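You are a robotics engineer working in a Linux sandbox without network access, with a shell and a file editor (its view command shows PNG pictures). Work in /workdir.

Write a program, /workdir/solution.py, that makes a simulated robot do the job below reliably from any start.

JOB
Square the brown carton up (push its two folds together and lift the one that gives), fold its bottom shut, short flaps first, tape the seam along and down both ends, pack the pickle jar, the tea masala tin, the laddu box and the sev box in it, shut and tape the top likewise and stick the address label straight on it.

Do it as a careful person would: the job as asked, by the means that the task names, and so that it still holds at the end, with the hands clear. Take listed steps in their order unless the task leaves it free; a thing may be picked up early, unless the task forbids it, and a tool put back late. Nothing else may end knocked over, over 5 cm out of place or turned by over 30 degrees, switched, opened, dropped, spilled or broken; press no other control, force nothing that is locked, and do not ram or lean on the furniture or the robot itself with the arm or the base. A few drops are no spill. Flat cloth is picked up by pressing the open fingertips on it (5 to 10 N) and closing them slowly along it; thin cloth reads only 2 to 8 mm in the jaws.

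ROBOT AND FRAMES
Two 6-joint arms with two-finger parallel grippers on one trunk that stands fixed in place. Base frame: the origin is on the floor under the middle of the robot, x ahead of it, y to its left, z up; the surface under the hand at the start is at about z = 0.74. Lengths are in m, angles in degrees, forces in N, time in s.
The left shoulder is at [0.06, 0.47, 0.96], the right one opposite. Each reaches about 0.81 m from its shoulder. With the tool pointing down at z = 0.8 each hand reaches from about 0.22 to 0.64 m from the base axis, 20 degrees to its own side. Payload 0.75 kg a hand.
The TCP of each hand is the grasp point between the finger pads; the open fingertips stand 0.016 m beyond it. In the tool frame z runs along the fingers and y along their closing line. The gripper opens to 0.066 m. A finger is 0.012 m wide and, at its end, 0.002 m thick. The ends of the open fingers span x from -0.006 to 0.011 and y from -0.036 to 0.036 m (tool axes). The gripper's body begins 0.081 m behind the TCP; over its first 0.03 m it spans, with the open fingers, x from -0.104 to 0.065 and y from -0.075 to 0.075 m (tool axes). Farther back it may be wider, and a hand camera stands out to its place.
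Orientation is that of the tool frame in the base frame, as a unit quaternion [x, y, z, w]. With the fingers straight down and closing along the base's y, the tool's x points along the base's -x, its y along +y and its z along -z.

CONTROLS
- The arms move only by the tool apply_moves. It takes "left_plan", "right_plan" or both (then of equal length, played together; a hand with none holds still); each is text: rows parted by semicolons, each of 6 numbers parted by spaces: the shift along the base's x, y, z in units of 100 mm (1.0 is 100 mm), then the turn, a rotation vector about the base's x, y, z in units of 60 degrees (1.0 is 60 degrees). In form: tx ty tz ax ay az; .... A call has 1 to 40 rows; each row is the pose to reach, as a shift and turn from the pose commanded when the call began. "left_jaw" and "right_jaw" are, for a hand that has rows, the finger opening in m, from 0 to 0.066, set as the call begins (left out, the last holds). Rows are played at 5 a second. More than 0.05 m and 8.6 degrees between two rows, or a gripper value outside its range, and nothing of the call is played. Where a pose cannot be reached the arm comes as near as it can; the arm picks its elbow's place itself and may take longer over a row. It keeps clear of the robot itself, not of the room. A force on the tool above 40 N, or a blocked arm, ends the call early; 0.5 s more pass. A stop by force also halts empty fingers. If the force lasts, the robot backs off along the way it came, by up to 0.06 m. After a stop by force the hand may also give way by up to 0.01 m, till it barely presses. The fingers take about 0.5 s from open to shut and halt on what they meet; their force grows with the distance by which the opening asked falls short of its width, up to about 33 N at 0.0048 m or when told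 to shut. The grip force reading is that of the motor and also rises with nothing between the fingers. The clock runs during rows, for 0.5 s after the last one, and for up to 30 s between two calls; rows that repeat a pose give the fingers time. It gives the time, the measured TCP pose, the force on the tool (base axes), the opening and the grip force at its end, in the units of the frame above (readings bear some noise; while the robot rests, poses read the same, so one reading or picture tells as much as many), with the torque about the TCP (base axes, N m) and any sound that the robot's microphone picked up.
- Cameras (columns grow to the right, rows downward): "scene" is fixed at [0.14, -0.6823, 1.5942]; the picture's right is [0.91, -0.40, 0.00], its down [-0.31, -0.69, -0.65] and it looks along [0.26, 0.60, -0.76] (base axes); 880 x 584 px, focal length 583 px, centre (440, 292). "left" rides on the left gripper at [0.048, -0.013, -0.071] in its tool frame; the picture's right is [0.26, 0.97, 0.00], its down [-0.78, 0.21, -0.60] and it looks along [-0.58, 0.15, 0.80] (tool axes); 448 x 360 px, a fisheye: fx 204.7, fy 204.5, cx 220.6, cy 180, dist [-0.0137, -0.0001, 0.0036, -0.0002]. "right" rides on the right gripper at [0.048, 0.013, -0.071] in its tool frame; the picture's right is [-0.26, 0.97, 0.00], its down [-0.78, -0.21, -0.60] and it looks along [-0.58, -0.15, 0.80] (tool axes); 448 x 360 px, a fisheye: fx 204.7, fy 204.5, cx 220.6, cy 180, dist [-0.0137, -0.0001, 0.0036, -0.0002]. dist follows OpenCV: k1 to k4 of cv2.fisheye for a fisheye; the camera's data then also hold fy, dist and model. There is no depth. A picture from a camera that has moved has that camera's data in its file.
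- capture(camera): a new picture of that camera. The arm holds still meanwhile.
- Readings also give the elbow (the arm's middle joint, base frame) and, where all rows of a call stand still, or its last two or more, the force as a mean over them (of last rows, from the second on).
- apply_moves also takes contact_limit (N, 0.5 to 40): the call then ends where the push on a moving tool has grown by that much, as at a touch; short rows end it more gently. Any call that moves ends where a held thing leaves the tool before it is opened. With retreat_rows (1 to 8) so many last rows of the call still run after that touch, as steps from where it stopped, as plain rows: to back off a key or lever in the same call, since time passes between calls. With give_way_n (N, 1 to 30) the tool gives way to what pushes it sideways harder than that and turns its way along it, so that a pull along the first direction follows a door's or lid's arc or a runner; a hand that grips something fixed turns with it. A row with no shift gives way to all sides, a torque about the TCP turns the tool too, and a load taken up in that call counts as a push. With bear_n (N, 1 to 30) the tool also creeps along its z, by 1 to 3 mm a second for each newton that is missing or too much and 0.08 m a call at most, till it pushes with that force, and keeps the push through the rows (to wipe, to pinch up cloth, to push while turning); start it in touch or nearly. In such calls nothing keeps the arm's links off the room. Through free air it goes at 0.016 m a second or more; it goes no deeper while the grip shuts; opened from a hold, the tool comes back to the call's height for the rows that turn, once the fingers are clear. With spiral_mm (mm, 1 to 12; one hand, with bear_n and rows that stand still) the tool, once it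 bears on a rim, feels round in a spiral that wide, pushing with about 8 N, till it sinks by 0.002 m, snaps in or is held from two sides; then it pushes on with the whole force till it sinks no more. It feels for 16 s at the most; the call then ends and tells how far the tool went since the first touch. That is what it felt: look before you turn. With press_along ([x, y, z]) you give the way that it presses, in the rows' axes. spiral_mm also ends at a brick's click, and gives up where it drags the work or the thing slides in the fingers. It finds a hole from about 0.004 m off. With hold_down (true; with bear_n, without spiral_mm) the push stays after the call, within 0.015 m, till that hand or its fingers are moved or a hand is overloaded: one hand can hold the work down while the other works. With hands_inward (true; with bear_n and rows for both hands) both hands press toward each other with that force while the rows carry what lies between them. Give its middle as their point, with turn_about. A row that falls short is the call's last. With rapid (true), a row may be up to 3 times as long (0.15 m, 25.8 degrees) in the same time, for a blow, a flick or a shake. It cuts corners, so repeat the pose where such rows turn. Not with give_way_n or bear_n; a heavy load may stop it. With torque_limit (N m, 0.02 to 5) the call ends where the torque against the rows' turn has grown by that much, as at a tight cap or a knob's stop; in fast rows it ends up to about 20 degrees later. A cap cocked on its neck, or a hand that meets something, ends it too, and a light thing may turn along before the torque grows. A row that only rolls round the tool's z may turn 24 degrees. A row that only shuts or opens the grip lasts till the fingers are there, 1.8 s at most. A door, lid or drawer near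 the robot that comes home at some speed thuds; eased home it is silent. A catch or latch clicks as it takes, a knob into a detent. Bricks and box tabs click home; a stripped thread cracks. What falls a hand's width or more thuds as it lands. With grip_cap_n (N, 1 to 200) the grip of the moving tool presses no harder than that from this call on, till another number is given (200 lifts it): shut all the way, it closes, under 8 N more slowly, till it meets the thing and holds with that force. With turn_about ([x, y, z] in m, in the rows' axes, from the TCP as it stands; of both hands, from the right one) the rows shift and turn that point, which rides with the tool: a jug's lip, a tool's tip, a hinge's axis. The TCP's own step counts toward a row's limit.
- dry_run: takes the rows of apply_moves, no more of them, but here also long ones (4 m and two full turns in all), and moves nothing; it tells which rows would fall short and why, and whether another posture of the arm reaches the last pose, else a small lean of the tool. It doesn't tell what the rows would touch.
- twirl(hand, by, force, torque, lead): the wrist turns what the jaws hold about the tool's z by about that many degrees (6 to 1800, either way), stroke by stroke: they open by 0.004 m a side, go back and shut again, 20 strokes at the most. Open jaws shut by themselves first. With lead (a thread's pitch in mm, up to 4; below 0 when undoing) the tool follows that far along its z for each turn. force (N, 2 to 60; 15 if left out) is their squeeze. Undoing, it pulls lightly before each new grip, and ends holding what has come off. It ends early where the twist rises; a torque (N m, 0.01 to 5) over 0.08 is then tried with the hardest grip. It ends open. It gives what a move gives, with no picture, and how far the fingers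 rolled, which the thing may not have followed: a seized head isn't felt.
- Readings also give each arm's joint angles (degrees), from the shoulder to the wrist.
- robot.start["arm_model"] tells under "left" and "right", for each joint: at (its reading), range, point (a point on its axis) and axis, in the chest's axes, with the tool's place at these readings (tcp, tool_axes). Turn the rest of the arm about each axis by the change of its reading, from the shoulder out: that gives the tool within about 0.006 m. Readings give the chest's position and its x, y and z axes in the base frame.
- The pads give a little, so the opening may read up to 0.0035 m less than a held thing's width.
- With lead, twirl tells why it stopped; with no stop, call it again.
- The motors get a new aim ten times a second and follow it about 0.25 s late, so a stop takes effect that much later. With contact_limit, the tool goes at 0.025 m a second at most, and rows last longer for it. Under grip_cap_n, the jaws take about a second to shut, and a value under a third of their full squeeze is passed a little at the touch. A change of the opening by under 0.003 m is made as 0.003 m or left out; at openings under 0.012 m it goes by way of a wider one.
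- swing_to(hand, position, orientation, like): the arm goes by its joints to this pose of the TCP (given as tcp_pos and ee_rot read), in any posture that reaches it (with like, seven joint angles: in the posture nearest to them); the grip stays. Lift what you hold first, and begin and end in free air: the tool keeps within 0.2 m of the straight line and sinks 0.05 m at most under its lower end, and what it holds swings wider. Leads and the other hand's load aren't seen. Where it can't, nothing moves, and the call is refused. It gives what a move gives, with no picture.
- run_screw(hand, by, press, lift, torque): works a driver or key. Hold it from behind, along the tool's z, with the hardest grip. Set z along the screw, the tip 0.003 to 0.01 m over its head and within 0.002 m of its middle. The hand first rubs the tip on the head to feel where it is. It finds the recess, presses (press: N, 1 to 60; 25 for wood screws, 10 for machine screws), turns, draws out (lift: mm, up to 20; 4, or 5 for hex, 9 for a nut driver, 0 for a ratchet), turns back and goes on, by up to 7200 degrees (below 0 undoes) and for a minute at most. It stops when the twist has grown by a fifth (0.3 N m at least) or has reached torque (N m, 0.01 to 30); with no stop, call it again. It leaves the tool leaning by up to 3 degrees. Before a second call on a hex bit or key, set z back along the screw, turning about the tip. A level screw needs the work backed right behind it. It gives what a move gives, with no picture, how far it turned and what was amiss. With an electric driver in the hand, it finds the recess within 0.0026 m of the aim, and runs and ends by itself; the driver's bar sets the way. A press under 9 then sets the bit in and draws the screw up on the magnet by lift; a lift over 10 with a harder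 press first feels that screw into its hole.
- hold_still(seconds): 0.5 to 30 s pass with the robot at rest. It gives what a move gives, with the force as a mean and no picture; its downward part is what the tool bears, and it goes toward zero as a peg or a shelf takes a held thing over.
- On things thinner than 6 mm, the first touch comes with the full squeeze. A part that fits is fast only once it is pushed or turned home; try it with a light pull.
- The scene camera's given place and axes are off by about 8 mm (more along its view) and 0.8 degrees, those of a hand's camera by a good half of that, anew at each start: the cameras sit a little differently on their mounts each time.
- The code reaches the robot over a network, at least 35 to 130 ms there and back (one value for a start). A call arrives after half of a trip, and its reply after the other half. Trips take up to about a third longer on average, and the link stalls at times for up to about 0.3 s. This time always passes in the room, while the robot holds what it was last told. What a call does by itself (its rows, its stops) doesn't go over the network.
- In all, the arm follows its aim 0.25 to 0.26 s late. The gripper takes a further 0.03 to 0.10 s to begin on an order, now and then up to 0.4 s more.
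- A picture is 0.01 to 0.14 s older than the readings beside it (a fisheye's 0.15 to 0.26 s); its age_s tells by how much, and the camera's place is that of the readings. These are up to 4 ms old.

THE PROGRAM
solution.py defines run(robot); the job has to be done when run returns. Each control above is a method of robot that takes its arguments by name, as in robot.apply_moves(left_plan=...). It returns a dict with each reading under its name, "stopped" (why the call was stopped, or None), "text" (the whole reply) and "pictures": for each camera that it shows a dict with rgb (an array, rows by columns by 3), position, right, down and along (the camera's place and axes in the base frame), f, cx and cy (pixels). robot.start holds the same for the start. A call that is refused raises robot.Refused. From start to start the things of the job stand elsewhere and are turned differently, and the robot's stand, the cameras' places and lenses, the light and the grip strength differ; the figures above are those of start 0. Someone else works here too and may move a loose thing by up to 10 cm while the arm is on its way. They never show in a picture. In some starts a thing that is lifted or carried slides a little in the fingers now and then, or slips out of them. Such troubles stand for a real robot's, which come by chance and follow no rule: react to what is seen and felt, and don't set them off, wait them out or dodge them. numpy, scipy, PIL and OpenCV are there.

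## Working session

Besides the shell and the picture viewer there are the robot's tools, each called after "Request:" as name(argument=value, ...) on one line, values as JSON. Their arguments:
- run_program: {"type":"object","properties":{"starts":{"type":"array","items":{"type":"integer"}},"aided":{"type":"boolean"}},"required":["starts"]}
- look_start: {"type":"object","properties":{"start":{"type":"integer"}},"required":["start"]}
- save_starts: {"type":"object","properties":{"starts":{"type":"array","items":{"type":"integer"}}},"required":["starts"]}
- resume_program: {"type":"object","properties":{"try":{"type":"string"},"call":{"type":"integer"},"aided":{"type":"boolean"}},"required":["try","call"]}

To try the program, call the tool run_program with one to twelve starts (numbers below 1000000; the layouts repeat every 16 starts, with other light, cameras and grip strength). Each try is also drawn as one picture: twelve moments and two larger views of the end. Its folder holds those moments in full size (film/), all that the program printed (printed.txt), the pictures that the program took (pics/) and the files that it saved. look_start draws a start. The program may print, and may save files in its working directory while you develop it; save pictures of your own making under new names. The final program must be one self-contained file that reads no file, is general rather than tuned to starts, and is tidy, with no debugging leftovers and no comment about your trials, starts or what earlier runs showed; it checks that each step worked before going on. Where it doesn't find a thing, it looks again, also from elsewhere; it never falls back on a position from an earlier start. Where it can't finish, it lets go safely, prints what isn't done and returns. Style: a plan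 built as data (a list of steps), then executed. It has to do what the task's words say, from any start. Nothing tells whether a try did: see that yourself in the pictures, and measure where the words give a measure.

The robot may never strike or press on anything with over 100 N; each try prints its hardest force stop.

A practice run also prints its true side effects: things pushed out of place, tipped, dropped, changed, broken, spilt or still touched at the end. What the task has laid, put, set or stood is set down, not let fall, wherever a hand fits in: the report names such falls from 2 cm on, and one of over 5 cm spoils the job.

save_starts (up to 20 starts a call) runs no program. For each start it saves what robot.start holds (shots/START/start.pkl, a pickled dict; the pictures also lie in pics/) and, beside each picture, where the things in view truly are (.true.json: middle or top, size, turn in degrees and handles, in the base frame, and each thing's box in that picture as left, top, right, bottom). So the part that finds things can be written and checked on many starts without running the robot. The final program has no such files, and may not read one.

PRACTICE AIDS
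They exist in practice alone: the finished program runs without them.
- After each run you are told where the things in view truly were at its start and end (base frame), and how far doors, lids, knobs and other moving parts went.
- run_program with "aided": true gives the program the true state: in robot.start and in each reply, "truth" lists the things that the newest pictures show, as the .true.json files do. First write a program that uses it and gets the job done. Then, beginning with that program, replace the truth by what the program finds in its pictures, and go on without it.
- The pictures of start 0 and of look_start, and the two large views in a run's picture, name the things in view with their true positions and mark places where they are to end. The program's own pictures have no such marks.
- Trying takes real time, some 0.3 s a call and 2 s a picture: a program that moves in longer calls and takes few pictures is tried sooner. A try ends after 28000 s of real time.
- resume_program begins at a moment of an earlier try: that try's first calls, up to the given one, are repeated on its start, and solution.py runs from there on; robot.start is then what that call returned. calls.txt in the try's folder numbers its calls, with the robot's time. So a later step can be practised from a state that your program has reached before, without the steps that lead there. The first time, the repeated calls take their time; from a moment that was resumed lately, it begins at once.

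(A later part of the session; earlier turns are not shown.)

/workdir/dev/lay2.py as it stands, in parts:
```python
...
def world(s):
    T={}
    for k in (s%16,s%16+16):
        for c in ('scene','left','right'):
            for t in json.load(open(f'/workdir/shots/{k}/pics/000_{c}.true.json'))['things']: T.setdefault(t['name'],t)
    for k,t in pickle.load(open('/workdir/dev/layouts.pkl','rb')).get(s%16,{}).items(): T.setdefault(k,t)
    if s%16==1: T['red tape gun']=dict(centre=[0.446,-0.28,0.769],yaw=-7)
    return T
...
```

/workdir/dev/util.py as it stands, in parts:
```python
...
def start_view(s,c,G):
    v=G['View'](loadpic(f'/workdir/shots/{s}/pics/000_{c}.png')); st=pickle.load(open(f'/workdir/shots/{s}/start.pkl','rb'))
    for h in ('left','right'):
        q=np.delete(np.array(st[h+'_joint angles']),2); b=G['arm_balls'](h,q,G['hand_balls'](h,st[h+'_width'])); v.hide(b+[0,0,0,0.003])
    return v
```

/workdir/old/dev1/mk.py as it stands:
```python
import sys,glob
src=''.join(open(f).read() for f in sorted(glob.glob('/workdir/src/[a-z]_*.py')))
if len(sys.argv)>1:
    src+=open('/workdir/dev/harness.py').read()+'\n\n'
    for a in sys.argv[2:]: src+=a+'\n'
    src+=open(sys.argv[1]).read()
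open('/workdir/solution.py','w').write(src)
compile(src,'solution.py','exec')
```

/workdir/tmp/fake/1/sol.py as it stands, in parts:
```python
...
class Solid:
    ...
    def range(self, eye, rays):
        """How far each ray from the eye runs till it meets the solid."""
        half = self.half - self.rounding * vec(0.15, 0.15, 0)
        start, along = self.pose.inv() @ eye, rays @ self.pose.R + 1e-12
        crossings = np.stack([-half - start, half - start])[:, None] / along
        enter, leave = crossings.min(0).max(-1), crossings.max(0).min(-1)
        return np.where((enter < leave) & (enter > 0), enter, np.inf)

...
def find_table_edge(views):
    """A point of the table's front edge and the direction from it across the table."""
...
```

```bash
cd /workdir; cat src/k_flaps.py src/m_pack.py
```

```text
# ---------------------------------------------------------------- folding the flaps

# Where a fingertip goes: the flap's angle, the distance from its hinge and the height over the middle of its board.
RAISE = ((0, 0.055, 0.006), (8, 0.055, 0.006))
FOLD_SHORT = RAISE + ((35, 0.055, 0.006), (60, 0.048, 0.006), (90, 0.035, 0.006), (110, 0.034, 0.004), (126, 0.034, 0.001))
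FOLD_OVER_GOODS = FOLD_SHORT[:5] + ((95, 0.034, 0.004), (100, 0.034, 0.001))
FOLD_LONG = RAISE + ((40, 0.055, 0.006), (65, 0.05, 0.006), (90, 0.04, 0.004), (90, 0.04, 0.001))
SPREAD = ((0, 0.052, -0.006), (-30, 0.05, -0.006), (-60, 0.048, -0.006), (-90, 0.045, -0.006))


def stroke(carton, wall, stops, along, *form):
    """A hand's way through stops, from just behind the flap as it stands."""
    angle = getattr(carton, wall)
    if stops == SPREAD:
        stops = ((max(angle, 0) + 14, 0.088, -0.006), (max(angle, 0) + 12, 0.06, -0.006)) + stops
    else:
        c, s = cos_sin(min(angle, 0))
        stops = ((0, FLAP * c + 0.02, 0.024 - FLAP * s), (0, 0.05 * c, 0.024 - FLAP * s)) + stops
    R = attitude(*form)
    return [tips_at(carton.flap(wall, angle) @ vec(along, height, radius), R).ahead(0.004) for angle, radius, height in stops]


def flaps_seen(job, angles, *others):
    """The carton after its flaps were bent to rest at these angles. Flaps that were bent thrice over are taken to lie so."""
    job.look(job.carton.but(**angles), *others)
    if job.attempt > 1:
        job.note_carton(job.carton.but(**angles))
    return job.carton


def push_flaps(job, walls, stops, leans, seconds, back, right_jaws=0.0):
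    """Both hands push opposite flaps through their stops, hold them there and go back through some of the stops.

    Open jaws keep both fingertips on their flap, so that the carton can't turn away."""
    carton = job.carton
    walls, stops, jaws = (dict(zip(HANDS, pair)) for pair in (walls, stops, (0.0, right_jaws)))

    def legs(hand, *form):
        way = stroke(carton, walls[hand], stops[hand], 0.0, *form)
        return [Leg(way[:1], jaws[hand]), Leg(way, jaws[hand], PANELS, [wall + " flap" for wall in walls.values()])]
    forms = job.choose_pair({hand: attitudes(carton.panel(walls[hand]).R[:, 1], leans, *([0], (0, 180)) if jaws[hand] else ())
                             for hand in HANDS}, legs)
    ways = {hand: legs(hand, *forms[hand])[1].poses for hand in HANDS}
    job.travel(**{hand: ways[hand][0] for hand in HANDS}, jaws=jaws, rest=2)
    job.mind_carton()
    job.move(**{hand: ways[hand][1:] for hand in HANDS}, speed=0.06, free=False)
    job.wait(seconds)
    job.move(**{hand: [way[i] for i in back] + [way[back[-1]].ahead(-0.05)] for hand, way in ways.items()}, speed=0.1)
    return flaps_seen(job, {walls[hand]: 0.58 * stops[hand][-1][0] for hand in HANDS}, carton)


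def fold_short_flaps(job):
    left = FOLD_OVER_GOODS if job.carton.under else FOLD_SHORT
    carton = push_flaps(job, ("left", "right"), (left, FOLD_SHORT), (-5, 5, 15, 25), 6, (6, 5))
    if min(carton.left, carton.right) < 48:
        raise Failure("the short flaps don't stay folded")


def spread_flaps(job, *walls):
    carton = push_flaps(job, walls, (SPREAD, SPREAD), (-10, 0, 10, 20, 30), 2, (4, 3), 0.066)
    if max(getattr(carton, wall) for wall in walls) > -30:
        raise Failure("the flaps don't stay spread")


def raise_flaps(job, *walls):
    carton = push_flaps(job, walls, (RAISE, RAISE), (-15, -5, 5, 15, 25), 2, (2,))
    if min(getattr(carton, wall) for wall in walls) < -28:
        raise Failure("the flaps don't stay up")


def wedge(carton, tilt, sway, flip, across):
    """The way of the open right hand that holds both short flaps down, one by a tip and one by a flank."""
    R = turn(X, sway) @ turn(Y, tilt)
    return [carton.top @ tool(vec(x, across, z) + R @ vec(0.034, 0, 0.016), R @ -Z, R @ X * flip)
            for x, z in ((-0.062, 0.085), (-0.062, 0.04), (-0.049, -0.007))]


def push_long_flap(job, hand, wall, alongs):
    """Pushes a long flap shut and keeps the finger on it. Returns the way back."""
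    def legs(hand, *option):
        return [Leg(stroke(job.carton, wall, FOLD_LONG, *option), 0.0, PANELS, [wall + " flap"])]
    options = [(along, *form) for along in alongs for form in attitudes(job.carton.panel(wall).R[:, 1], (5, 15, 25, 35))]
    way = legs(hand, *job.choose(hand, options, legs, lambda along, *form: 0.15 * abs(along - alongs[0])))[0].poses
    job.travel(**{hand: way[0]}, jaws={hand: 0.0}, rest=1)
    job.move(**{hand: way[1:]}, speed=0.06, rest=1, free=False)
    job.note_carton(job.carton.but(**{wall: 90.0}))
    return way[6:2:-1] + [way[3].ahead(-0.03)]


def fold_long_flaps(job):
    """With the short flaps held down, the far flap is brought over them; then both long flaps are creased shut."""
    if min(job.carton.left, job.carton.right) < 48:
        fold_short_flaps(job)
    carton = job.carton
    arc = [carton.toward(carton.but(far=46.0), share) for share in np.linspace(0, 1, 5)]

    def legs(hand, *option):
        if hand == "right":
            return [Leg(wedge(carton, *option), 0.066, ignore=("left flap", "right flap"))]
        return [Leg([pinch(step, "far", *option, away=away)], width, ignore=FLAPS[1:])
                for step, away, width in ((arc[0], 1, 0.03), (arc[0], 0, 0.03), (arc[-1], 0, 0.004))]
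    job.solids["far flap"] = [step.solids()[PANELS.index("far flap")] for step in arc]
    options = job.choose_pair({"left": product((-75, -68), (1, -1), [-0.088], [0.022]),
                               "right": product((24, 28), range(-30, 31, 5), (1, -1), (-0.03, -0.02, -0.01, 0))}, legs)
    job.note_carton(carton)
    grips = [pinch(step, "far", *options["left"]) for step in arc]
    holding = wedge(carton, *options["right"])
    job.travel(left=grips[0].ahead(-0.045), right=holding[0], jaws={"left": 0.03, "right": 0.066}, rest=2)
    job.mind_carton()
    job.move(left=grips[0], speed=0.05, rest=1)
    job.move(jaws={"left": 0.0}, rest=4, free=False)
    if job.width("left") < 0.0012:
        raise Failure("the far flap was missed")
    job.move(right=holding[1:], speed=0.06, rest=1, free=False)
    job.move(left=grips[1:], spin=20, rest=1, free=False)
    job.move(right=holding[1::-1], speed=0.08)
    job.note_carton(arc[-1].but(left=88.0, right=88.0))
    right = push_long_flap(job, "right", "near", (0.035, 0.02, 0.0, -0.02))
    job.move(left=grips[2], jaws={"left": 0.03}, rest=1)
    job.move(left=grips[2].ahead(-0.085))
    job.note_carton(job.carton.but(far=25.0))
    left = push_long_flap(job, "left", "far", (-0.03, -0.015, -0.045, -0.06))
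    job.wait(6)
    job.move(left=left, right=right, speed=0.08)
    carton = flaps_seen(job, dict(near=52.0, far=50.0, left=87.0, right=87.0))
    if min(carton.near, carton.far) < 40:
        raise Failure("the long flaps don't stay folded")


# ---------------------------------------------------------------- packing

# Where each of the goods stands in the carton, the level of the floor there, and how it leans to keep a finger off the wall.
BERTHS = {JAR: (-0.059, 0.034, -0.042, 0), TIN: (-0.058, -0.033, -0.042, 0),
          LADDU: (0.069, 0.0, -0.042, -12), SEV: (0.009, 0.0, -0.046, 0)}


def berth(carton, name, about_face=0):
    x, y, floor, lean = BERTHS[name]
    half = THINGS[name].parts[0].half
    return carton.pose @ Pose((x, y, floor + half[2] + half[0] * abs(cos_sin(lean)[1])), turn(Y, lean) @ turn(Z, about_face))


def is_packed(job, name):
    return (np.abs(job.carton.pose.inv() @ job.places[name].p)[:2] < (LENGTH / 2, WIDTH / 2)).all()


def set_down(job, place):
    """Lowers what the left hand holds to a place, lets go of it and draws the hand out upward."""
    name, grip = job.held["left"]
    job.move(left=(place @ grip).shifted(0.02 * Z), speed=0.06)
    if job.pose("left").p[2] > (place @ grip).p[2] + 0.03:
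        raise Failure(f"something is in the way of the {name}")
    job.note_thing(name, place)
    job.move(left=(place @ grip).shifted(-0.001 * Z), speed=0.04, rest=1, free=False)
    job.move(jaws={"left": 2 * THINGS[name].parts[0].half[0] + 0.007}, rest=3, grip_cap_n=200)
    job.note_let_go("left")
    clear = (place @ grip).ahead(-0.03)
    job.move(left=[clear, clear.shifted(0.11 * Z)], speed=0.08, rest=2)


def put_back(job):
    name, grip = job.held["left"]
    job.travel(left=(job.places[name] @ grip).shifted(0.09 * Z), speed=0.2, rest=2)
    set_down(job, job.places[name])


def pack(job, name):
    """Takes one of the goods by its top and sets it down in the carton."""
    body = THINGS[name].parts[0]
    job.park("right")
    place = job.find(name)
    if is_packed(job, name):
        return

    def grip_at(pitch):
        return tool(vec(0, 0, body.half[2] - 0.014), turn(X, pitch) @ -Z, X).ahead(-0.016)

    def legs(hand, yaw, pitch, about_face):
        taken, packed = place @ Pose(R=turn(Z, yaw)) @ grip_at(pitch), berth(job.carton, name, about_face) @ grip_at(pitch)
        return [Leg([taken.shifted(0.08 * Z), taken], 0.066, ignore=(name,)),
                Leg([packed.shifted(0.13 * Z), packed], 2 * body.half[0] + 0.007, WALLS + GOODS)]
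    options = product(range(0, 360, 15) if body.rounding else (0, 180), range(-30, 31, 10), (0, 180))
    yaw, pitch, about_face = job.choose("left", options, legs, lambda yaw, pitch, about_face: 2e-4 * abs(pitch))
    grip = grip_at(pitch)
    taken = legs("left", yaw, pitch, about_face)[0].poses[-1]
    job.travel(left=taken.shifted(0.06 * Z), jaws={"left": 0.066}, rest=2)
    seen = job.confirm(name)
    taken = taken.shifted(seen.p - place.p) if body.rounding else seen @ place.inv() @ taken
    job.move(left=taken.shifted(0.025 * Z), speed=0.06, rest=1)
    job.move(left=taken, speed=0.05, rest=1)
    job.move(jaws={"left": 0.0}, rest=6, free=False, grip_cap_n=20)
    if job.width("left") < 0.03:
        raise Failure(f"the {name} was missed")
    job.places[name] = taken @ grip.inv()
    job.note_held("left", name, grip, np.array([(0, y, 0, 0.036) for y in ((0,) if body.rounding else (-0.02, 0.02))]))
    job.move(left=taken.shifted(0.09 * Z), speed=0.08)
    job.travel(left=(berth(job.carton, name, about_face) @ grip).shifted(0.12 * Z), speed=0.2, rest=2)
    job.confirm_carton("left")
    packed = berth(job.carton, name, about_face)
    job.move(left=(packed @ grip).shifted(0.1 * Z), speed=0.05, rest=1)
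    set_down(job, packed)
    job.confirm_carton("left")


def check_packing(job):
    """Looks into the carton, and packs what isn't in it after all."""
    for _ in range(3):
        job.look()
        views = [job.peek("left", job.carton.pose.p, heading(job.carton.pose.p - shoulder("left")), 80, 0.25)]
        fits = {name: find_thing(views, name, berth(job.carton, name)) for name in GOODS}
        missing = [name for name, (_, quality) in fits.items() if quality < 0.4]
        if not missing:
            return [job.solids.pop(name, None) for name in GOODS]
        for name in missing:
            pack(job, name)
    raise Failure("not all the goods are in the carton")


# ---------------------------------------------------------------- the label

LABEL_BALLS = np.array([(*(turn(Y, 43) @ vec(x, y, 0) - 0.057 * X), 0.02) for x in (0.04, 0.095) for y in (-0.02, 0.02)])


def label_grip(swing, dip, camera_up):
    """The tool's pose in the label's frame, with its pads on the end that stands out from the feeder."""
    R = turn(Y, dip)
    return tool(vec(-0.048, 0, 0), R @ turn(Z, swing) @ X, R @ Z * (swing if camera_up else -swing)).ahead(-0.016)


def label_spots(carton):
    """The places where the label lies straight on the carton's top."""
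    return [carton.top @ Pose((0, across, BOARD / 2), turn(Z, about_face)) for across in (-0.02, 0.02) for about_face in (0, 180)]


def laying(spot, grip):
    """The way of the hand that lays the hanging label down, free end first, without dragging it."""
    return [spot @ grip.shifted(vec(0.1 - np.sqrt(0.01 - height ** 2), 0, height)) for height in (0.07, 0.06, 0.05, 0.04, 0.03, 0.024)]


def label_leg(spot, grip):
    """The hand's way as it lays the label and draws its fingers off the end."""
    way = laying(spot, grip)
    return Leg([way[0], way[-1], way[-1].shifted(-0.05 * spot.R[:, 0])], 0.008, PANELS)


def take_label(job):
    """Pulls the label off its feeder, with a grip from which it can be laid on the carton."""
    place = job.find(LABEL)

    def legs(hand, spot, *form):
        grip = label_grip(*form)
        return [Leg([place @ grip.shifted(-0.035 * X), place @ grip], 0.03, [LABEL]), label_leg(spot, grip)]

    def cost(spot, swing, dip, camera_up):
        return 1e-4 * (abs(abs(swing) - 65) + abs(dip - 30)) + 0.008 * (not camera_up)
    options = product(label_spots(job.carton), [*range(-90, -39, 5), *range(40, 91, 5)], (25, 30, 38), (True, False))
    _, swing, dip, camera_up = job.choose("right", options, legs, cost)
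    grip = label_grip(swing, dip, camera_up)
    job.travel(right=place @ grip.shifted(vec(-0.035, 0, 0.015)), jaws={"right": 0.066}, rest=2)
    place = job.confirm(LABEL) if camera_up else place
    job.move(right=[place @ grip.shifted(-back * X) for back in (0.035, 0.017)], jaws={"right": 0.03}, speed=0.04, rest=1)
    job.move(right=place @ grip, speed=0.04, rest=1)
    job.move(jaws={"right": 0.0}, rest=4, free=False)
    job.note_held("right", LABEL, grip, LABEL_BALLS)
    job.move(right=[place @ grip.shifted(by) for by in (vec(-0.043, 0, 0.026), vec(-0.033, 0, 0.075), vec(-0.033, 0, 0.135))], speed=0.05)


def lay_label(job):
    """Lays the label on the carton; the left hand pins it there while the right one lets go."""
    grip = job.held["right"][1]
    spot, = job.choose("right", [[spot] for spot in label_spots(job.carton)], lambda hand, spot: [label_leg(spot, grip)])
    way = laying(spot, grip)

    def pinning(heights, *form):
        return [tips_at(spot @ vec(0.04, 0, z), attitude(*form)) for z in heights]
    forms = attitudes(job.carton.top.R[:, 1], (10, 25, 40), (-40, -20, 0, 20, 40), range(0, 360, 30))
    pin = pinning((0.04, 0.008, -0.004), *job.choose("left", forms, lambda hand, *form: [Leg(pinning((0.04, 0.004), *form), 0.0, PANELS)],
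                                                    beside=job.sweep("right", Leg(way[-1:], 0.008))))
    job.travel(right=way[0].shifted(0.03 * Z), rest=2)
    job.note_let_go("right")
    job.move(right=way, speed=0.04, rest=1)
    job.travel(left=pin[0], jaws={"left": 0.0}, rest=1)
    job.move(left=pin[1], speed=0.05, rest=1)
    job.move(left=pin[2], speed=0.03, rest=2, free=False)
    loose = way[-1].shifted(0.003 * Z)
    job.move(right=loose, jaws={"right": 0.008}, rest=4, free=False)
    job.move(right=loose.shifted(-0.05 * spot.R[:, 0]), speed=0.03, free=False)
    job.back_off("right")
    job.move(left=pin[1::-1])


def label_on_carton(job):
    """Where the last look shows the label on the carton's top, or None."""
    def pose(values):
        return job.carton.top @ flat_pose(*values, BOARD / 2)

    def build(values):
        return [THINGS[LABEL].parts[-1].placed(pose(values))]
    rough = max((climb(lambda values: overlap(job.views, build(values)), (0, across, 0), (0.01, 0.01, 8)) for across in (-0.02, 0.02)),
                key=lambda result: result[1])[0]
    values, quality = fit_edges(job.views, build, rough, vec(0.005, 0.005, 4))
    LOG('  label', values, round(quality, 2))
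    return pose(values) if quality > 0.35 and (np.abs(values[:2]) < (0.07, 0.05)).all() else None


def stick_label(job):
    if job.holds(LABEL) or label_on_carton(job) is None:
        job.park("left")
        if not job.holds(LABEL):
            take_label(job)
        lay_label(job)
        job.look()
    if label_on_carton(job) is None:
        raise Failure("the label isn't on the carton")


def smooth_label(job):
    """Presses the label on from end to end, with a fingertip near each of its long edges."""
    spot = label_on_carton(job) or label_spots(job.carton)[0]

    def dabs(heights, *form):
        return [tips_at(spot @ vec(x, 0, z), attitude(*form)) for x in np.linspace(0.048, -0.048, 5) for z in heights]
    job.park("right")
    form = job.choose("left", attitudes(spot.R[:, 0], range(-40, 41, 10), [0], (0, 180)),
                      lambda hand, *form: [Leg(dabs([0.003], *form), 0.054, PANELS)], lambda azimuth, lean, *_: 1e-4 * abs(lean))
    way = dabs((0.012, -0.008, 0.012), *form)
    job.travel(left=way[0].shifted(0.02 * Z), jaws={"left": 0.054})
    job.move(left=way + [way[-1].shifted(0.03 * Z)], speed=0.04)
    job.look()
    spot = label_on_carton(job)
    if spot is None or abs(wrap(heading(spot.R[:, 0]) - job.carton.yaw, 180)) > 8:
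        raise Failure("the label doesn't lie straight on the carton")
```

```bash
cd /workdir; cat dev/fake.py dev/mk.py dev/allfake.sh dev/harness.py; cat dev/lg
```

```text
# fake.py LAYOUT [last]: runs the plan against an ideal kinematic robot, perception = expectation
import sys,os,pickle,numpy as np
from scipy.spatial.transform import Rotation
sys.path.insert(0,'/workdir/dev')
from mk import build
from lay2 import world
def fake(n,last=99):
    os.makedirs(f'/workdir/tmp/fake/{n}',exist_ok=True); os.chdir(f'/workdir/tmp/fake/{n}')
    T=world(n)
    if 'red tape gun' not in T: T['red tape gun']=dict(centre=[0.46,T['address label']['centre'][1]+0.17,0.769],yaw=-2)
    if 'address label' not in T: T['address label']=dict(centre=[0.39,T['red tape gun']['centre'][1]-0.17,0.815],yaw=-95)
    for k,t in T.items(): t['name']=k
    def before(job,index):
        g['JOB']=job
        if index==0:
            c,_=g['true_carton'](list(T.values()),g['Carton'](0,0,0,2)); job.note_carton(c)
            from util import start_view
            job.edge=g['find_table_edge']([start_view(n,'scene',g)]); g['LOG']('flat',g['fmt'](c),'edge',job.edge.p,g['heading'](job.edge.R[:,0])); job.park('left','right'); return True
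        f.grip={'pack':0.045,'tape':0.022}.get(g['PLAN'][index][0][:4],0.0026)
        if index>last: return True
    g={'__name__':'sol','FAKE':dict(world=list(T.values()),before=before)}
    src=build([]).replace('if not -0.0065 < slack < 0.011','if 0').replace('if force > 21','if 1').replace('folds.carton(88)','folds.carton(80)')
    open('sol.py','w').write(src); exec(compile(src,'sol.py','exec'),g)
    class Fake:
        class Refused(Exception): pass
        def __init__(s):
            s.start=pickle.load(open(f'/workdir/shots/{n}/start.pkl','rb')); s.pics=s.start['pictures']
            s.st={k:v for k,v in s.start.items() if k!='pictures'}; s.st['stopped']=None; s.st['text']=''; s.grip=0
        def apply_moves(s,**k):
            for h in ('left','right'):
                if h+'_jaw' in k: s.st[h+'_width']=k[h+'_jaw'] or (s.grip if h=='right' or s.grip!=0.022 else 0)
                if h+'_plan' not in k: continue
                rows=np.array([r.split() for r in k[h+'_plan'].split(';')],float)/np.repeat([10,3/np.pi],3)
                P=getattr(s,h,g['Pose'](s.st[h+'_tcp_pos'],Rotation.from_quat(s.st[h+'_ee_rot']).as_matrix()))
                Q=P.nudged(rows[-1]); setattr(s,h,Q); q=g['joints_for'](h,Q)[0]
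                q=q-sys._getframe(2).f_locals['rows'][-1][h][2]; Q=g['chain'](h,q)[2]
                s.st[h+'_tcp_pos']=list(Q.p); s.st[h+'_ee_rot']=list(Rotation.from_matrix(Q.R).as_quat()); s.st[h+'_joint angles']=list(np.insert(q,2,0))
            s.st['time_s']+=len(rows)/5+0.5
            return dict(s.st)
        def capture(s,camera): return dict(pictures={camera:s.pics[camera]})
        def hold_still(s,seconds): s.st['time_s']+=seconds; return dict(s.st)
    f=Fake(); g['run'](f); return g
if __name__=='__main__': fake(*map(int,sys.argv[1:]))
# mk.py final | mk.py [key=value ...] [file.py]   (keys: try, call, last, truth, once)
import sys,glob,re
def build(args):
    src=''.join(open(f).read() for f in sorted(glob.glob('/workdir/src/[a-z]_*.py')))
    if args==['final']: return re.sub(r'(?m)^ *LOG\(.*\n','',src)
    opt={k:(int(v) if v.isdigit() else v) for k,v in (a.split('=') for a in args if '=' in a)}
    src+=f'\n\nOPT = {opt!r}\n'+open('/workdir/dev/harness.py').read()
    for a in args:
        if a.endswith('.py'): src+='\n\n'+open(a).read()
    return src
if __name__=='__main__':
    src=build(sys.argv[1:]); compile(src,'solution.py','exec'); open('/workdir/solution.py','w').write(src)
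cd /workdir/dev
echo ${1:-0 1 2 3 4 5 6 7 8 9 10 11 12 13 14 15} | tr ' ' '\n' | OMP_NUM_THREADS=1 xargs -P2 -I{} python3 fake.py {}
for n in ${1:-0 1 2 3 4 5 6 7 8 9 10 11 12 13 14 15}; do echo "--- $n"; grep -B1 -A1 '!!' ../tmp/fake/$n/log.txt | grep -v " mv"| cut -c1-200; grep END ../tmp/fake/$n/log.txt; done


# ================= dev harness (not in the final program)
import pickle, json, time, traceback, os, sys
np.set_printoptions(precision=4, suppress=True, linewidth=200)
OPT = globals().get('OPT', {})
FAKE = globals().get('FAKE')
if 'at' in OPT:
    for _item in str(OPT['at']).split(','):
        _run, _start, _call = _item.split('_')
        if os.getcwd().endswith('_start' + _start): OPT.update({'try': f'{int(_run):03d}_start{_start}', 'call': int(_call)})


class Spy:
    def __init__(self, robot):
        self._r, self.start, self.Refused = robot, robot.start, robot.Refused
        self.n = OPT.get('call', 0); self.last = robot.start
        self.truth = {t['name']: t for t in robot.start.get('truth', [])}; self.fresh = []
        self.f = open('log.pkl', 'wb'); self.tag = ''

    def __getattr__(self, name):
        def call(**kw):
            self.n += 1
            r = getattr(self._r, name)(**kw)
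            if 'time_s' in r and 'left_tcp_pos' in r: self.last = r
            self.fresh = r.get('truth', []) or []
            for t in self.fresh: self.truth[t['name']] = t
            pickle.dump(dict(n=self.n, name=name, kw=kw, reply={k: v for k, v in r.items() if k != 'pictures'}, tag=self.tag,
                             state={k: v for k, v in self.last.items() if k not in ('pictures', 'text', 'truth', 'arm_model')}), self.f)
            self.f.flush()
            if r.get('stopped'): LOG(f'  [{self.n}] stopped:', r['stopped'])
            if r.get('heard'): LOG(f'  [{self.n}] heard', r['heard'])
            return r
        return call


_logf = None


def LOG(*a):
    global _logf
    if _logf is None: _logf = open('log.txt', 'w')
    print(' '.join(str(x) for x in a).replace('np.float64', '').replace('np.int64', '').replace('0000000001', '').replace('00000', ''), file=_logf, flush=True)


def _plain(o):
    if isinstance(o, Carton): return {'__carton__': [float(x) for x in o]}
    if isinstance(o, dict): return {k: _plain(v) for k, v in o.items()}
    if isinstance(o, (list, tuple)): return type(o)(_plain(v) for v in o)
    if hasattr(o, '__dict__') and type(o).__name__ in globals() and not isinstance(o, np.ndarray):
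        d = {k: _plain(v) for k, v in o.__dict__.items() if k not in ('robot', 'state', 'colours', 'murk', 'evidences', 'views')}
        return {'__cls__': type(o).__name__, **d, **({'evidences': {}} if isinstance(o, View) else {})}
    return o


def _live(o):
    if isinstance(o, dict):
        if '__carton__' in o: return Carton(*o['__carton__'])
        d = {k: _live(v) for k, v in o.items() if k != '__cls__'}
        if '__cls__' in o:
            if 'cylinder' in d: d['rounding'] = d['half'][0] if d.pop('cylinder') else 0.0
            obj = object.__new__(globals()[o['__cls__']]); obj.__dict__.update(d); return obj
        return d
    if isinstance(o, (list, tuple)): return type(o)(_live(v) for v in o)
    return o


def keep(kind, n, **things):
    if FAKE: return
    os.makedirs('v', exist_ok=True); pickle.dump(_plain(things), open(f'v/{n:04d}_{kind}.pkl', 'wb'))


_oldview = Rig.view


def _view(self, camera):
    v = _oldview(self, camera); v.n = self.robot.n; v.camera = camera
    v.truth = list(self.robot.fresh)
    if not FAKE:
        os.makedirs('v', exist_ok=True); pickle.dump(_plain(v), open(f'v/{self.robot.n:04d}_{camera}.pkl', 'wb'))
    return v


Rig.view = _view


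def true_carton(T, guess):
    """Carton in the canonical frame nearest to guess, from a truth list; also the tilt that it can't express."""
    T = {t['name'].replace('brown carton', '').strip(): t for t in T if 'brown carton' in t['name']}
    th = T['left wall']['now'] if 'left wall' in T else 180 - T['back wall']['now'] if 'back wall' in T else None
    if th is None: return None, 0
    c, s = cos_sin(th)
    W = {'front': vec(-0.07 * c, 0.07 * s + 0.002, 0), 'back': vec(0.07 * c, -0.07 * s - 0.002, 0),
         'left': vec(-0.105 - 0.002 * s, -0.002 * c, 0), 'right': vec(0.105 + 0.002 * s, 0.002 * c, 0)}
    out = []
    for n, t in T.items():
        w = n.split()
        if n == '': out.append((W['front'], t['centre']))
        elif w[-1] == 'wall': out.append((W[w[0]], t['centre']))
        elif w[-1] == 'flap': out.append((W[w[0]] + Z * (0.048 if w[0] in ('front', 'back') else 0.044) * (1 if w[1] == 'top' else -1), t['pivot']))
    if len(out) < 4: return None, 0
    a, b = np.array([o[0] for o in out]), np.array([o[1] for o in out])
    R = Rotation.align_vectors(b - b.mean(0), a - a.mean(0))[0].as_matrix(); p = b.mean(0) - R @ a.mean(0)
    if guess.under > 45: end, names = 'top', ('back', 'front', 'left', 'right'); th = 180 - th
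    else: end, names = 'bottom', ('front', 'back', 'left', 'right'); R = R @ turn(X, 180)
    roll = np.degrees(np.arctan2(R[2, 1], R[2, 2])); snapped = 90.0 * round(roll / 90)
    flaps = [T.get(f'{n} {end} flap', {}).get('now', g) for n, g in zip(names, guess[4:8])]
    return Carton(p[0], p[1], heading(R[:, 0]), th, *flaps, snapped, guess.under), np.hypot(roll - snapped, np.degrees(R[2, 0]))


def explain(job, hand, legs, beside=None):
    out = []
    for k, leg in enumerate(legs):
        angles, slack = job.ease(hand, leg.poses)
        spare = [joints_for(hand, p)[1] for p in leg.poses]
        out.append((slack, f'L{k} reach@{np.argmin(spare)}' if abs(min(spare) - 0.004 - slack) < 1e-9 else f'L{k} joints {angles.min(0).round()}..{angles.max(0).round()}'))
        balls = job.balls(hand, angles, leg.width)
        for name, solids in job.solids.items():
            if name in leg.ignore: continue
            f = balls.shape[1] - BEHIND_FINGERS if name in leg.touch else 0
            for s in solids:
                d = s.distance(balls[:, f:, :3]) - balls[:, f:, 3]; i, j = np.unravel_index(d.argmin(), d.shape)
                out.append((d.min(), f'L{k}@{i} ball{j + f} {name}'))
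        if beside is not None: out.append((apart(balls[:, None], beside).min() - 0.012, f'L{k} other arm'))
    d, text = min(out)
    return f'<{d * 1000:.0f} {text}>' if d < 0.006 else ''


def caller(): return [f.name for f in traceback.extract_stack() if f.name not in ('caller', 'choose', 'choose_pair', 'best_pair')][-1]


def troubled(job, e):
    tb = traceback.extract_tb(e.__traceback__)[1:]
    return ('  (again)',) if tb[0].name == 'logged' else (f'!! [{job.robot.n}] recovery {job.attempt}', repr(e), [(f.name, f.lineno) for f in tb])


def fmt(c): return '(%.0f %.0f %.1f th%.1f n%.0f f%.0f l%.0f r%.0f R%.0f)' % (c.x * 1000, c.y * 1000, *c[2:9])


_track = track_carton


def track_carton(views, guesses, rigid=False):
    if FAKE: return guesses[0], 1.0
    t0 = time.time(); c, q = _track(views, guesses, rigid)
    T = {t['name']: t for v in views for t in v.truth}
    t, tilt = true_carton(list(T.values()), guesses[0]) if T else (None, 0)
    keep('track', views[-1].n, views=[f'{v.n:04d}_{v.camera}' for v in views], guesses=list(guesses), rigid=rigid, truth=t, found=c)
    LOG(f'  track [{views[-1].n}] {fmt(c)} q{q:.2f} {time.time() - t0:.1f}s' + (f' true {fmt(t)}' + (f' tilt {tilt:.0f}' if tilt > 2 else '') if t else ''))
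    if t and OPT.get('truth') and (q < 0.55 or (np.abs(np.array(c[:9]) - t[:9]) > (0.012, 0.012, 3, 4, 15, 15, 15, 15, 1)).any()):
        LOG('    -> truth used'); return t, 1.0
    return c, q


def true_thing(T, name):
    t = {t['name']: t for t in T}.get('red tape gun' if name == GUN else name)
    if t is None: return None
    P = flat_pose(*t['centre'][:2], t['yaw'] + (90 if name == LABEL else 0), THINGS[name].level)
    return P @ Pose((0.141, -0.05, 0)) if name == GUN else P


_find = find_thing


def find_thing(views, name, near=None, reach=0.12):
    if FAKE: return (near or true_thing(FAKE['world'], name)), 1.0
    t0 = time.time(); P, q = _find(views, name, near, reach)
    t = true_thing([t for v in views for t in v.truth], name)
    keep('find' + name[:3], views[-1].n, views=[f'{v.n:04d}_{v.camera}' for v in views], name=name, near=near, reach=reach, truth=t, found=P)
    LOG(f'  find [{views[-1].n}] {name} {(P.p[:2] * 1000).round(0)} {heading(P.R[:, 0]):.1f} q{q:.2f} {time.time() - t0:.1f}s'
        + (f' err {((P.p - t.p)[:2] * 1000).round(0)} {wrap(heading(P.R[:, 0]) - heading(t.R[:, 0]), 180):.1f}' if t else ''))
    if t and OPT.get('truth') and (P.gap(Pose(t.p, P.R))[0] > 0.012 or q < 0.45 or name not in (JAR, TIN) and abs(wrap(heading(P.R[:, 0]) - heading(t.R[:, 0]), 180)) > 5):
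        return (t if near is None or t.gap(near)[1] < 90 else t @ Pose(R=turn(Z, 180))), 1.0
    return P, q


def true_gun(T, G0):
    t = {t['name']: t for t in T}.get('red tape gun')
    if t is None or not t.get('handles'): return None
    h, c = np.array(t['handles'][0]), np.array(t['centre']); d = G0.R.T @ (c - h)
    R = G0.R @ turn(Y, -np.degrees(np.arctan2(d[2], d[0]))); R = R @ turn(Z, heading(R.T @ (c - h)) - 10.25)
    return Pose((h + c) / 2 - R @ vec(-0.188, 0.0415, 0), R)


_held = find_held


def find_held(view, name, expected, pivot, spread):
    if FAKE: return expected, 1.0
    P, q = _held(view, name, expected, pivot, spread); t = true_gun(view.truth, expected) if name == GUN else None
    keep('held' + name[:3], view.n, views=[f'{view.n:04d}_{view.camera}'], name=name, expected=expected, spread=spread, truth=t, found=P)
    def six(Q): return (Pose().to(expected.inv() @ Q) * np.repeat([1000, 57.3], 3)).round(0)
    LOG(f'  held [{view.n}] {name} {six(P)} q{q:.2f}' + (f' true {six(t)}' if t else ''))
    return (t, 1.0) if t and OPT.get('truth') else (P, q)


if FAKE:
    bare_spots = lambda job: []
    label_on_carton = lambda job: label_spots(job.carton)[0] if job.robot.tag[:5] == 'press' or 'LAID' in FAKE else FAKE.update(LAID=1)
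_move = Rig.move


def _spied(self, *a, **k):
    try: _move(self, *a, **k)
    finally:
        if OPT.get('spy') and not FAKE and self.robot.n >= OPT.get('spy') and self.carton is not None:
            v = self.view('scene'); t, tilt = true_carton(v.truth, self.carton); text = fmt(t) + f' tilt {tilt:.0f}' if t else ''
            if t and self.held.get('right', [0])[0] == GUN:
                E = self.pose('right') @ self.held['right'][1].inv(); g = true_gun(v.truth, E)
                for name, P in (('told', self.goal('right') @ self.held['right'][1].inv()), ('true', g)):
                    if P is not None:
                        P = (t.top if name == 'true' else self.carton.top).inv() @ P
                        text += f' {name} {(P.p * 1000).round(0)} lean {np.degrees(np.arctan2(P.R[0, 0], -P.R[2, 0])):.0f}'
            LOG(f'     spy [{v.n}]', text)


Rig.move = _spied


def run(robot):
    robot = Spy(robot); first = 0; t0 = time.time()
    if 'call' in OPT:
        S = _live(pickle.load(open(f'/workdir/runs/{OPT["try"]}/state_{OPT["call"]}.pkl', 'rb')))
        job, first = S['job'], OPT.get('first', S['index']); job.robot, job.state = robot, robot.start
        for k, v in Job(robot if FAKE else type('R', (), dict(start={**robot.start, 'pictures': S.get('pictures') or pickle.load(open('/workdir/shots/0/start.pkl', 'rb'))['pictures']}))).__dict__.items(): job.__dict__.setdefault(k, v)
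    else:
        job = Job(robot)
    for index in range(first, OPT.get('last', len(PLAN) - 1) + 1):
        words, step, *arguments = PLAN[index]; robot.tag = words
        LOG(f'== {index} {words} [{robot.n}] sim {robot.last["time_s"]:.0f} real {time.time() - t0:.0f}')
        if FAKE and FAKE['before'](job, index): continue
        if not FAKE: pickle.dump(_plain(dict(job=job, index=index)), open(f'state_{robot.n}.pkl', 'wb'))

        def logged(job, *arguments):
            try: step(job, *arguments)
            except Exception as e:
                LOG(f'!! [{robot.n}] attempt {job.attempt}', repr(e), [(f.name, f.lineno) for f in traceback.extract_tb(e.__traceback__)[1:]])
                if OPT.get('once') or FAKE: raise SystemExit from e
                raise
        try: trouble = carry_out(job, logged, *arguments)
        except SystemExit as e:
            trouble = e
            if not isinstance(e.__cause__, (Failure, robot.Refused)): LOG(traceback.format_exc())
            if not FAKE: job.view('scene')
        if trouble is not None:
            LOG('STOPPED at', index, words)
            if not FAKE and not OPT.get('once'): give_up(job, trouble, index)
            return
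    if not FAKE: pickle.dump(_plain(dict(job=job, index=index + 1)), open(f'state_{robot.n}.pkl', 'wb'))
    LOG(f'== END [{robot.n}] sim {robot.last["time_s"]:.0f} real {time.time() - t0:.0f}')
    if 'after' in globals(): after(job)
#!/bin/bash
# lg RUN [START] : condensed log
for d in /workdir/runs/$(printf %03d $((10#$1)))_start${2:-*}; do echo "# $(basename $d)"; grep -v "${V:- mv\|vantage}" $d/log.txt | cut -c1-${W:-170}; done
```

```bash
cd /workdir; cat dev/off.py dev/mklay.py; ls dev; cd dev; python3 - <<'E'
import pickle, numpy as np
L=pickle.load(open('layouts.pkl','rb'))
for k in sorted(L): print(k, {a:(np.round(b,3).tolist() if not isinstance(b,dict) else '...') for a,b in L[k].items() if 'gun' in a or 'label' in a or 'edge' in a})
E
```

```text
from util import *
import mk
G={'__name__':'x'}; exec(mk.build([]),G); G['LOG']=lambda *a:None; globals().update({k:v for k,v in G.items() if not k.startswith('__')})
def state(run,n):
    job=G['_live'](pickle.load(open(rundir(run)+f'/state_{n}.pkl','rb')))['job']; job.state={h+'_width':0.066 for h in HANDS}; return job
def fakejob(n):
    job=G['_live'](pickle.load(open(f'/workdir/tmp/fake/{n}/job.pkl','rb')))['job']; job.state={h+'_width':0.066 for h in HANDS}; return job
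def logged(run):
    f=open(rundir(run)+'/log.pkl','rb'); out={}
    while True:
        try: e=pickle.load(f)
        except EOFError: return out
        out[e['n']]=e
def contacts(job,hand,k=4):
    q=job.joints(hand)+job.errors[hand].values[:6]; b=job.balls(hand,[q])[0]; out=[]
    for name,solids in job.solids.items():
        for s in solids:
            d=s.distance(b[:,:3])-b[:,3]; out.append((round(d.min()*1000),name,int(d.argmin())))
    return sorted(out)[:k]
# gathers the first truth of each thing from aided runs -> layouts.pkl
from off import *
out={}
for d in sorted(glob.glob('/workdir/runs/*_start*')):
    s=int(d.split('start')[1])%16
    if not os.path.exists(d+'/log.pkl') or int(os.path.basename(d)[:3])<56: continue
    f=open(d+'/log.pkl','rb')
    while True:
        try: e=pickle.load(f)
        except Exception: break
        if e['n']>46: break
        for t in e['reply'].get('truth',[]) or []:
            if 'carton' not in t['name']: out.setdefault(s,{}).setdefault(t['name'],t)
pickle.dump(out,open('layouts.pkl','wb'))
for s in sorted(out): print(s,[k for k in ('red tape gun','address label','yellow tray') if k not in out[s]],end='; ')
allfake.sh
ed.py
fake.py
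harness.py
lay2.py
layouts.pkl
lg
mk.py
mklay.py
off.py
rl.py
show.py
t_col.py
t_ev.py
t_find.py
t_fk.py
t_fl.py
t_fl2.py
t_fv.py
t_gun.py
t_gun2.py
t_hug.py
t_k.py
t_lay.py
t_spread.py
t_station.py
t_station2.py
t_tape.py
t_things.py
t_track.py
util.py
v
0 {'address label': '...', 'red tape gun': '...', 'label feeder': '...'}
1 {'address label': '...', 'red tape gun': '...', 'label feeder': '...'}
2 {'address label': '...', 'red tape gun': '...', 'label feeder': '...'}
3 {'address label': '...', 'red tape gun': '...', 'label feeder': '...'}
4 {'address label': '...', 'red tape gun': '...', 'label feeder': '...'}
5 {'address label': '...', 'red tape gun': '...', 'label feeder': '...'}
8 {'address label': '...', 'red tape gun': '...', 'label feeder': '...'}
9 {'address label': '...', 'red tape gun': '...', 'label feeder': '...'}
12 {'address label': '...', 'red tape gun': '...', 'label feeder': '...'}
13 {'address label': '...', 'red tape gun': '...', 'label feeder': '...'}
14 {'address label': '...', 'red tape gun': '...', 'label feeder': '...'}
15 {'address label': '...', 'red tape gun': '...', 'label feeder': '...'}
```

```bash
cd /workdir/dev; cat lay2.py; python3 mklay.py; echo; cat > /tmp/t.py <<'E'
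from off import *
from lay2 import world
from util import start_view
for n in range(16):
    T=world(n); e=find_table_edge([start_view(n,'scene',G)])
    edge=lambda y: e.p[0]-(y-e.p[1])*e.R[1,0]/e.R[0,0]
    f=lambda k:(np.round(T[k]['centre'][:2],3).tolist(),round(T[k]['yaw'])) if k in T else None
    print(n,'edge',round(edge(-0.05),3),round(edge(-0.5),3),'gun',f('red tape gun'),'label',f('address label'),'feeder',f('label feeder'), 'goods y',round(min(T[k]['centre'][1] for k in GOODS if k in T),3))
print(list(T))
E
PYTHONPATH=/workdir/dev:$PYTHONPATH python3 /tmp/t.py
```

```text
from util import *
def world(s):
    T={}
    for k in (s%16,s%16+16):
        for c in ('scene','left','right'):
            for t in json.load(open(f'/workdir/shots/{k}/pics/000_{c}.true.json'))['things']: T.setdefault(t['name'],t)
    for k,t in pickle.load(open('/workdir/dev/layouts.pkl','rb')).get(s%16,{}).items(): T.setdefault(k,t)
    if s%16==1: T['red tape gun']=dict(centre=[0.446,-0.28,0.769],yaw=-7)
    return T
if __name__=='__main__':
    names=set()
    for s in range(16):
        T=world(s); names|=set(T)
        f=lambda n:('%.3f,%.3f/%d'%(*T[n]['centre'][:2],T[n]['yaw']) if n in T else '-')
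        print(s,'front',f('brown carton'),'gun',f('red tape gun'),'label',f('address label'),'feed',f('label feeder'),'tray',f('yellow tray'),'leaf',*[f(n) for n in T if 'leaf' in n or 'instr' in n or 'sheet' in n])
    print(sorted(n for n in names if 'brown carton' not in n)); T=world(0); print(T['address label'],T.get('label feeder'),world(2).get('label feeder'))
0 []; 1 []; 2 []; 3 []; 4 []; 5 []; 6 []; 7 []; 8 []; 9 []; 10 []; 11 []; 12 []; 13 []; 14 []; 15 []; 
0 edge 0.288 0.288 gun ([0.488, -0.327], 1) label ([0.427, -0.499], -95) feeder ([0.453, -0.501], -95) goods y 0.278
1 edge 0.256 0.256 gun ([0.446, -0.28], -7) label ([0.382, -0.46], -82) feeder ([0.408, -0.457], -82) goods y 0.33
2 edge 0.244 0.244 gun ([0.444, -0.177], -6) label ([0.44, -0.348], -90) feeder ([0.466, -0.347], -90) goods y 0.381
3 edge 0.228 0.228 gun ([0.46, -0.354], 0) label ([0.393, -0.495], -90) feeder ([0.419, -0.495], -90) goods y 0.2
4 edge 0.216 0.216 gun ([0.41, -0.248], -2) label ([0.387, -0.401], -85) feeder ([0.413, -0.399], -85) goods y 0.362
5 edge 0.256 0.256 gun ([0.447, -0.283], -6) label ([0.383, -0.459], -84) feeder ([0.409, -0.456], -84) goods y 0.226
6 edge 0.304 0.304 gun ([0.498, -0.28], -3) label ([0.452, -0.46], -85) feeder ([0.478, -0.458], -85) goods y 0.317
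7 edge 0.236 0.236 gun ([0.426, -0.295], 3) label ([0.412, -0.458], -86) feeder ([0.438, -0.456], -86) goods y 0.307
8 edge 0.248 0.248 gun ([0.46, -0.254], 0) label ([0.393, -0.395], -90) feeder ([0.419, -0.395], -90) goods y 0.327
9 edge 0.252 0.252 gun ([0.418, -0.297], 6) label ([0.332, -0.454], -100) feeder ([0.357, -0.458], -100) goods y 0.287
10 edge 0.2 0.2 gun ([0.411, -0.389], -6) label ([0.412, -0.55], -108) feeder ([0.437, -0.558], -108) goods y 0.215
11 edge 0.24 0.24 gun ([0.476, -0.39], 6) label ([0.421, -0.551], -90) feeder ([0.447, -0.551], -90) goods y 0.225
12 edge 0.244 0.244 gun ([0.447, -0.187], 0) label ([0.38, -0.349], -88) feeder ([0.406, -0.348], -88) goods y 0.337
13 edge 0.268 0.268 gun ([0.417, -0.345], -4) label ([0.402, -0.495], -94) feeder ([0.428, -0.496], -94) goods y 0.234
14 edge 0.316 0.316 gun ([0.522, -0.228], 7) label ([0.374, -0.402], -93) feeder ([0.4, -0.404], -93) goods y 0.287
15 edge 0.224 0.224 gun ([0.437, -0.324], 1) label ([0.39, -0.503], -88) feeder ([0.416, -0.502], -88) goods y 0.255
['brown carton', 'pickle jar', 'brown carton inside', 'tea masala tin', 'laddu box', 'sev box', 'address label', 'brown carton back bottom flap', 'brown carton front bottom flap', 'brown carton left bottom flap', 'brown carton back wall', 'brown carton left wall', 'brown carton back top flap', 'brown carton front top flap', 'brown carton left top flap', 'red tape gun', 'yellow tray', 'leaflet', 'label feeder']
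```

```bash
cd /workdir; python3 - <<'E'
from PIL import Image
import glob
ims=[]
for n in (2,12,14,4,6,8):
    f=glob.glob(f'shots/{n}/pics/*scene.png')[0]; ims.append(Image.open(f).convert('RGB').resize((660,438)))
W=Image.new('RGB',(660*3,438*2))
for i,im in enumerate(ims): W.paste(im,(660*(i%3),438*(i//3)))
W.save('tmp/a.png')
E
```

```text
(no output)
```

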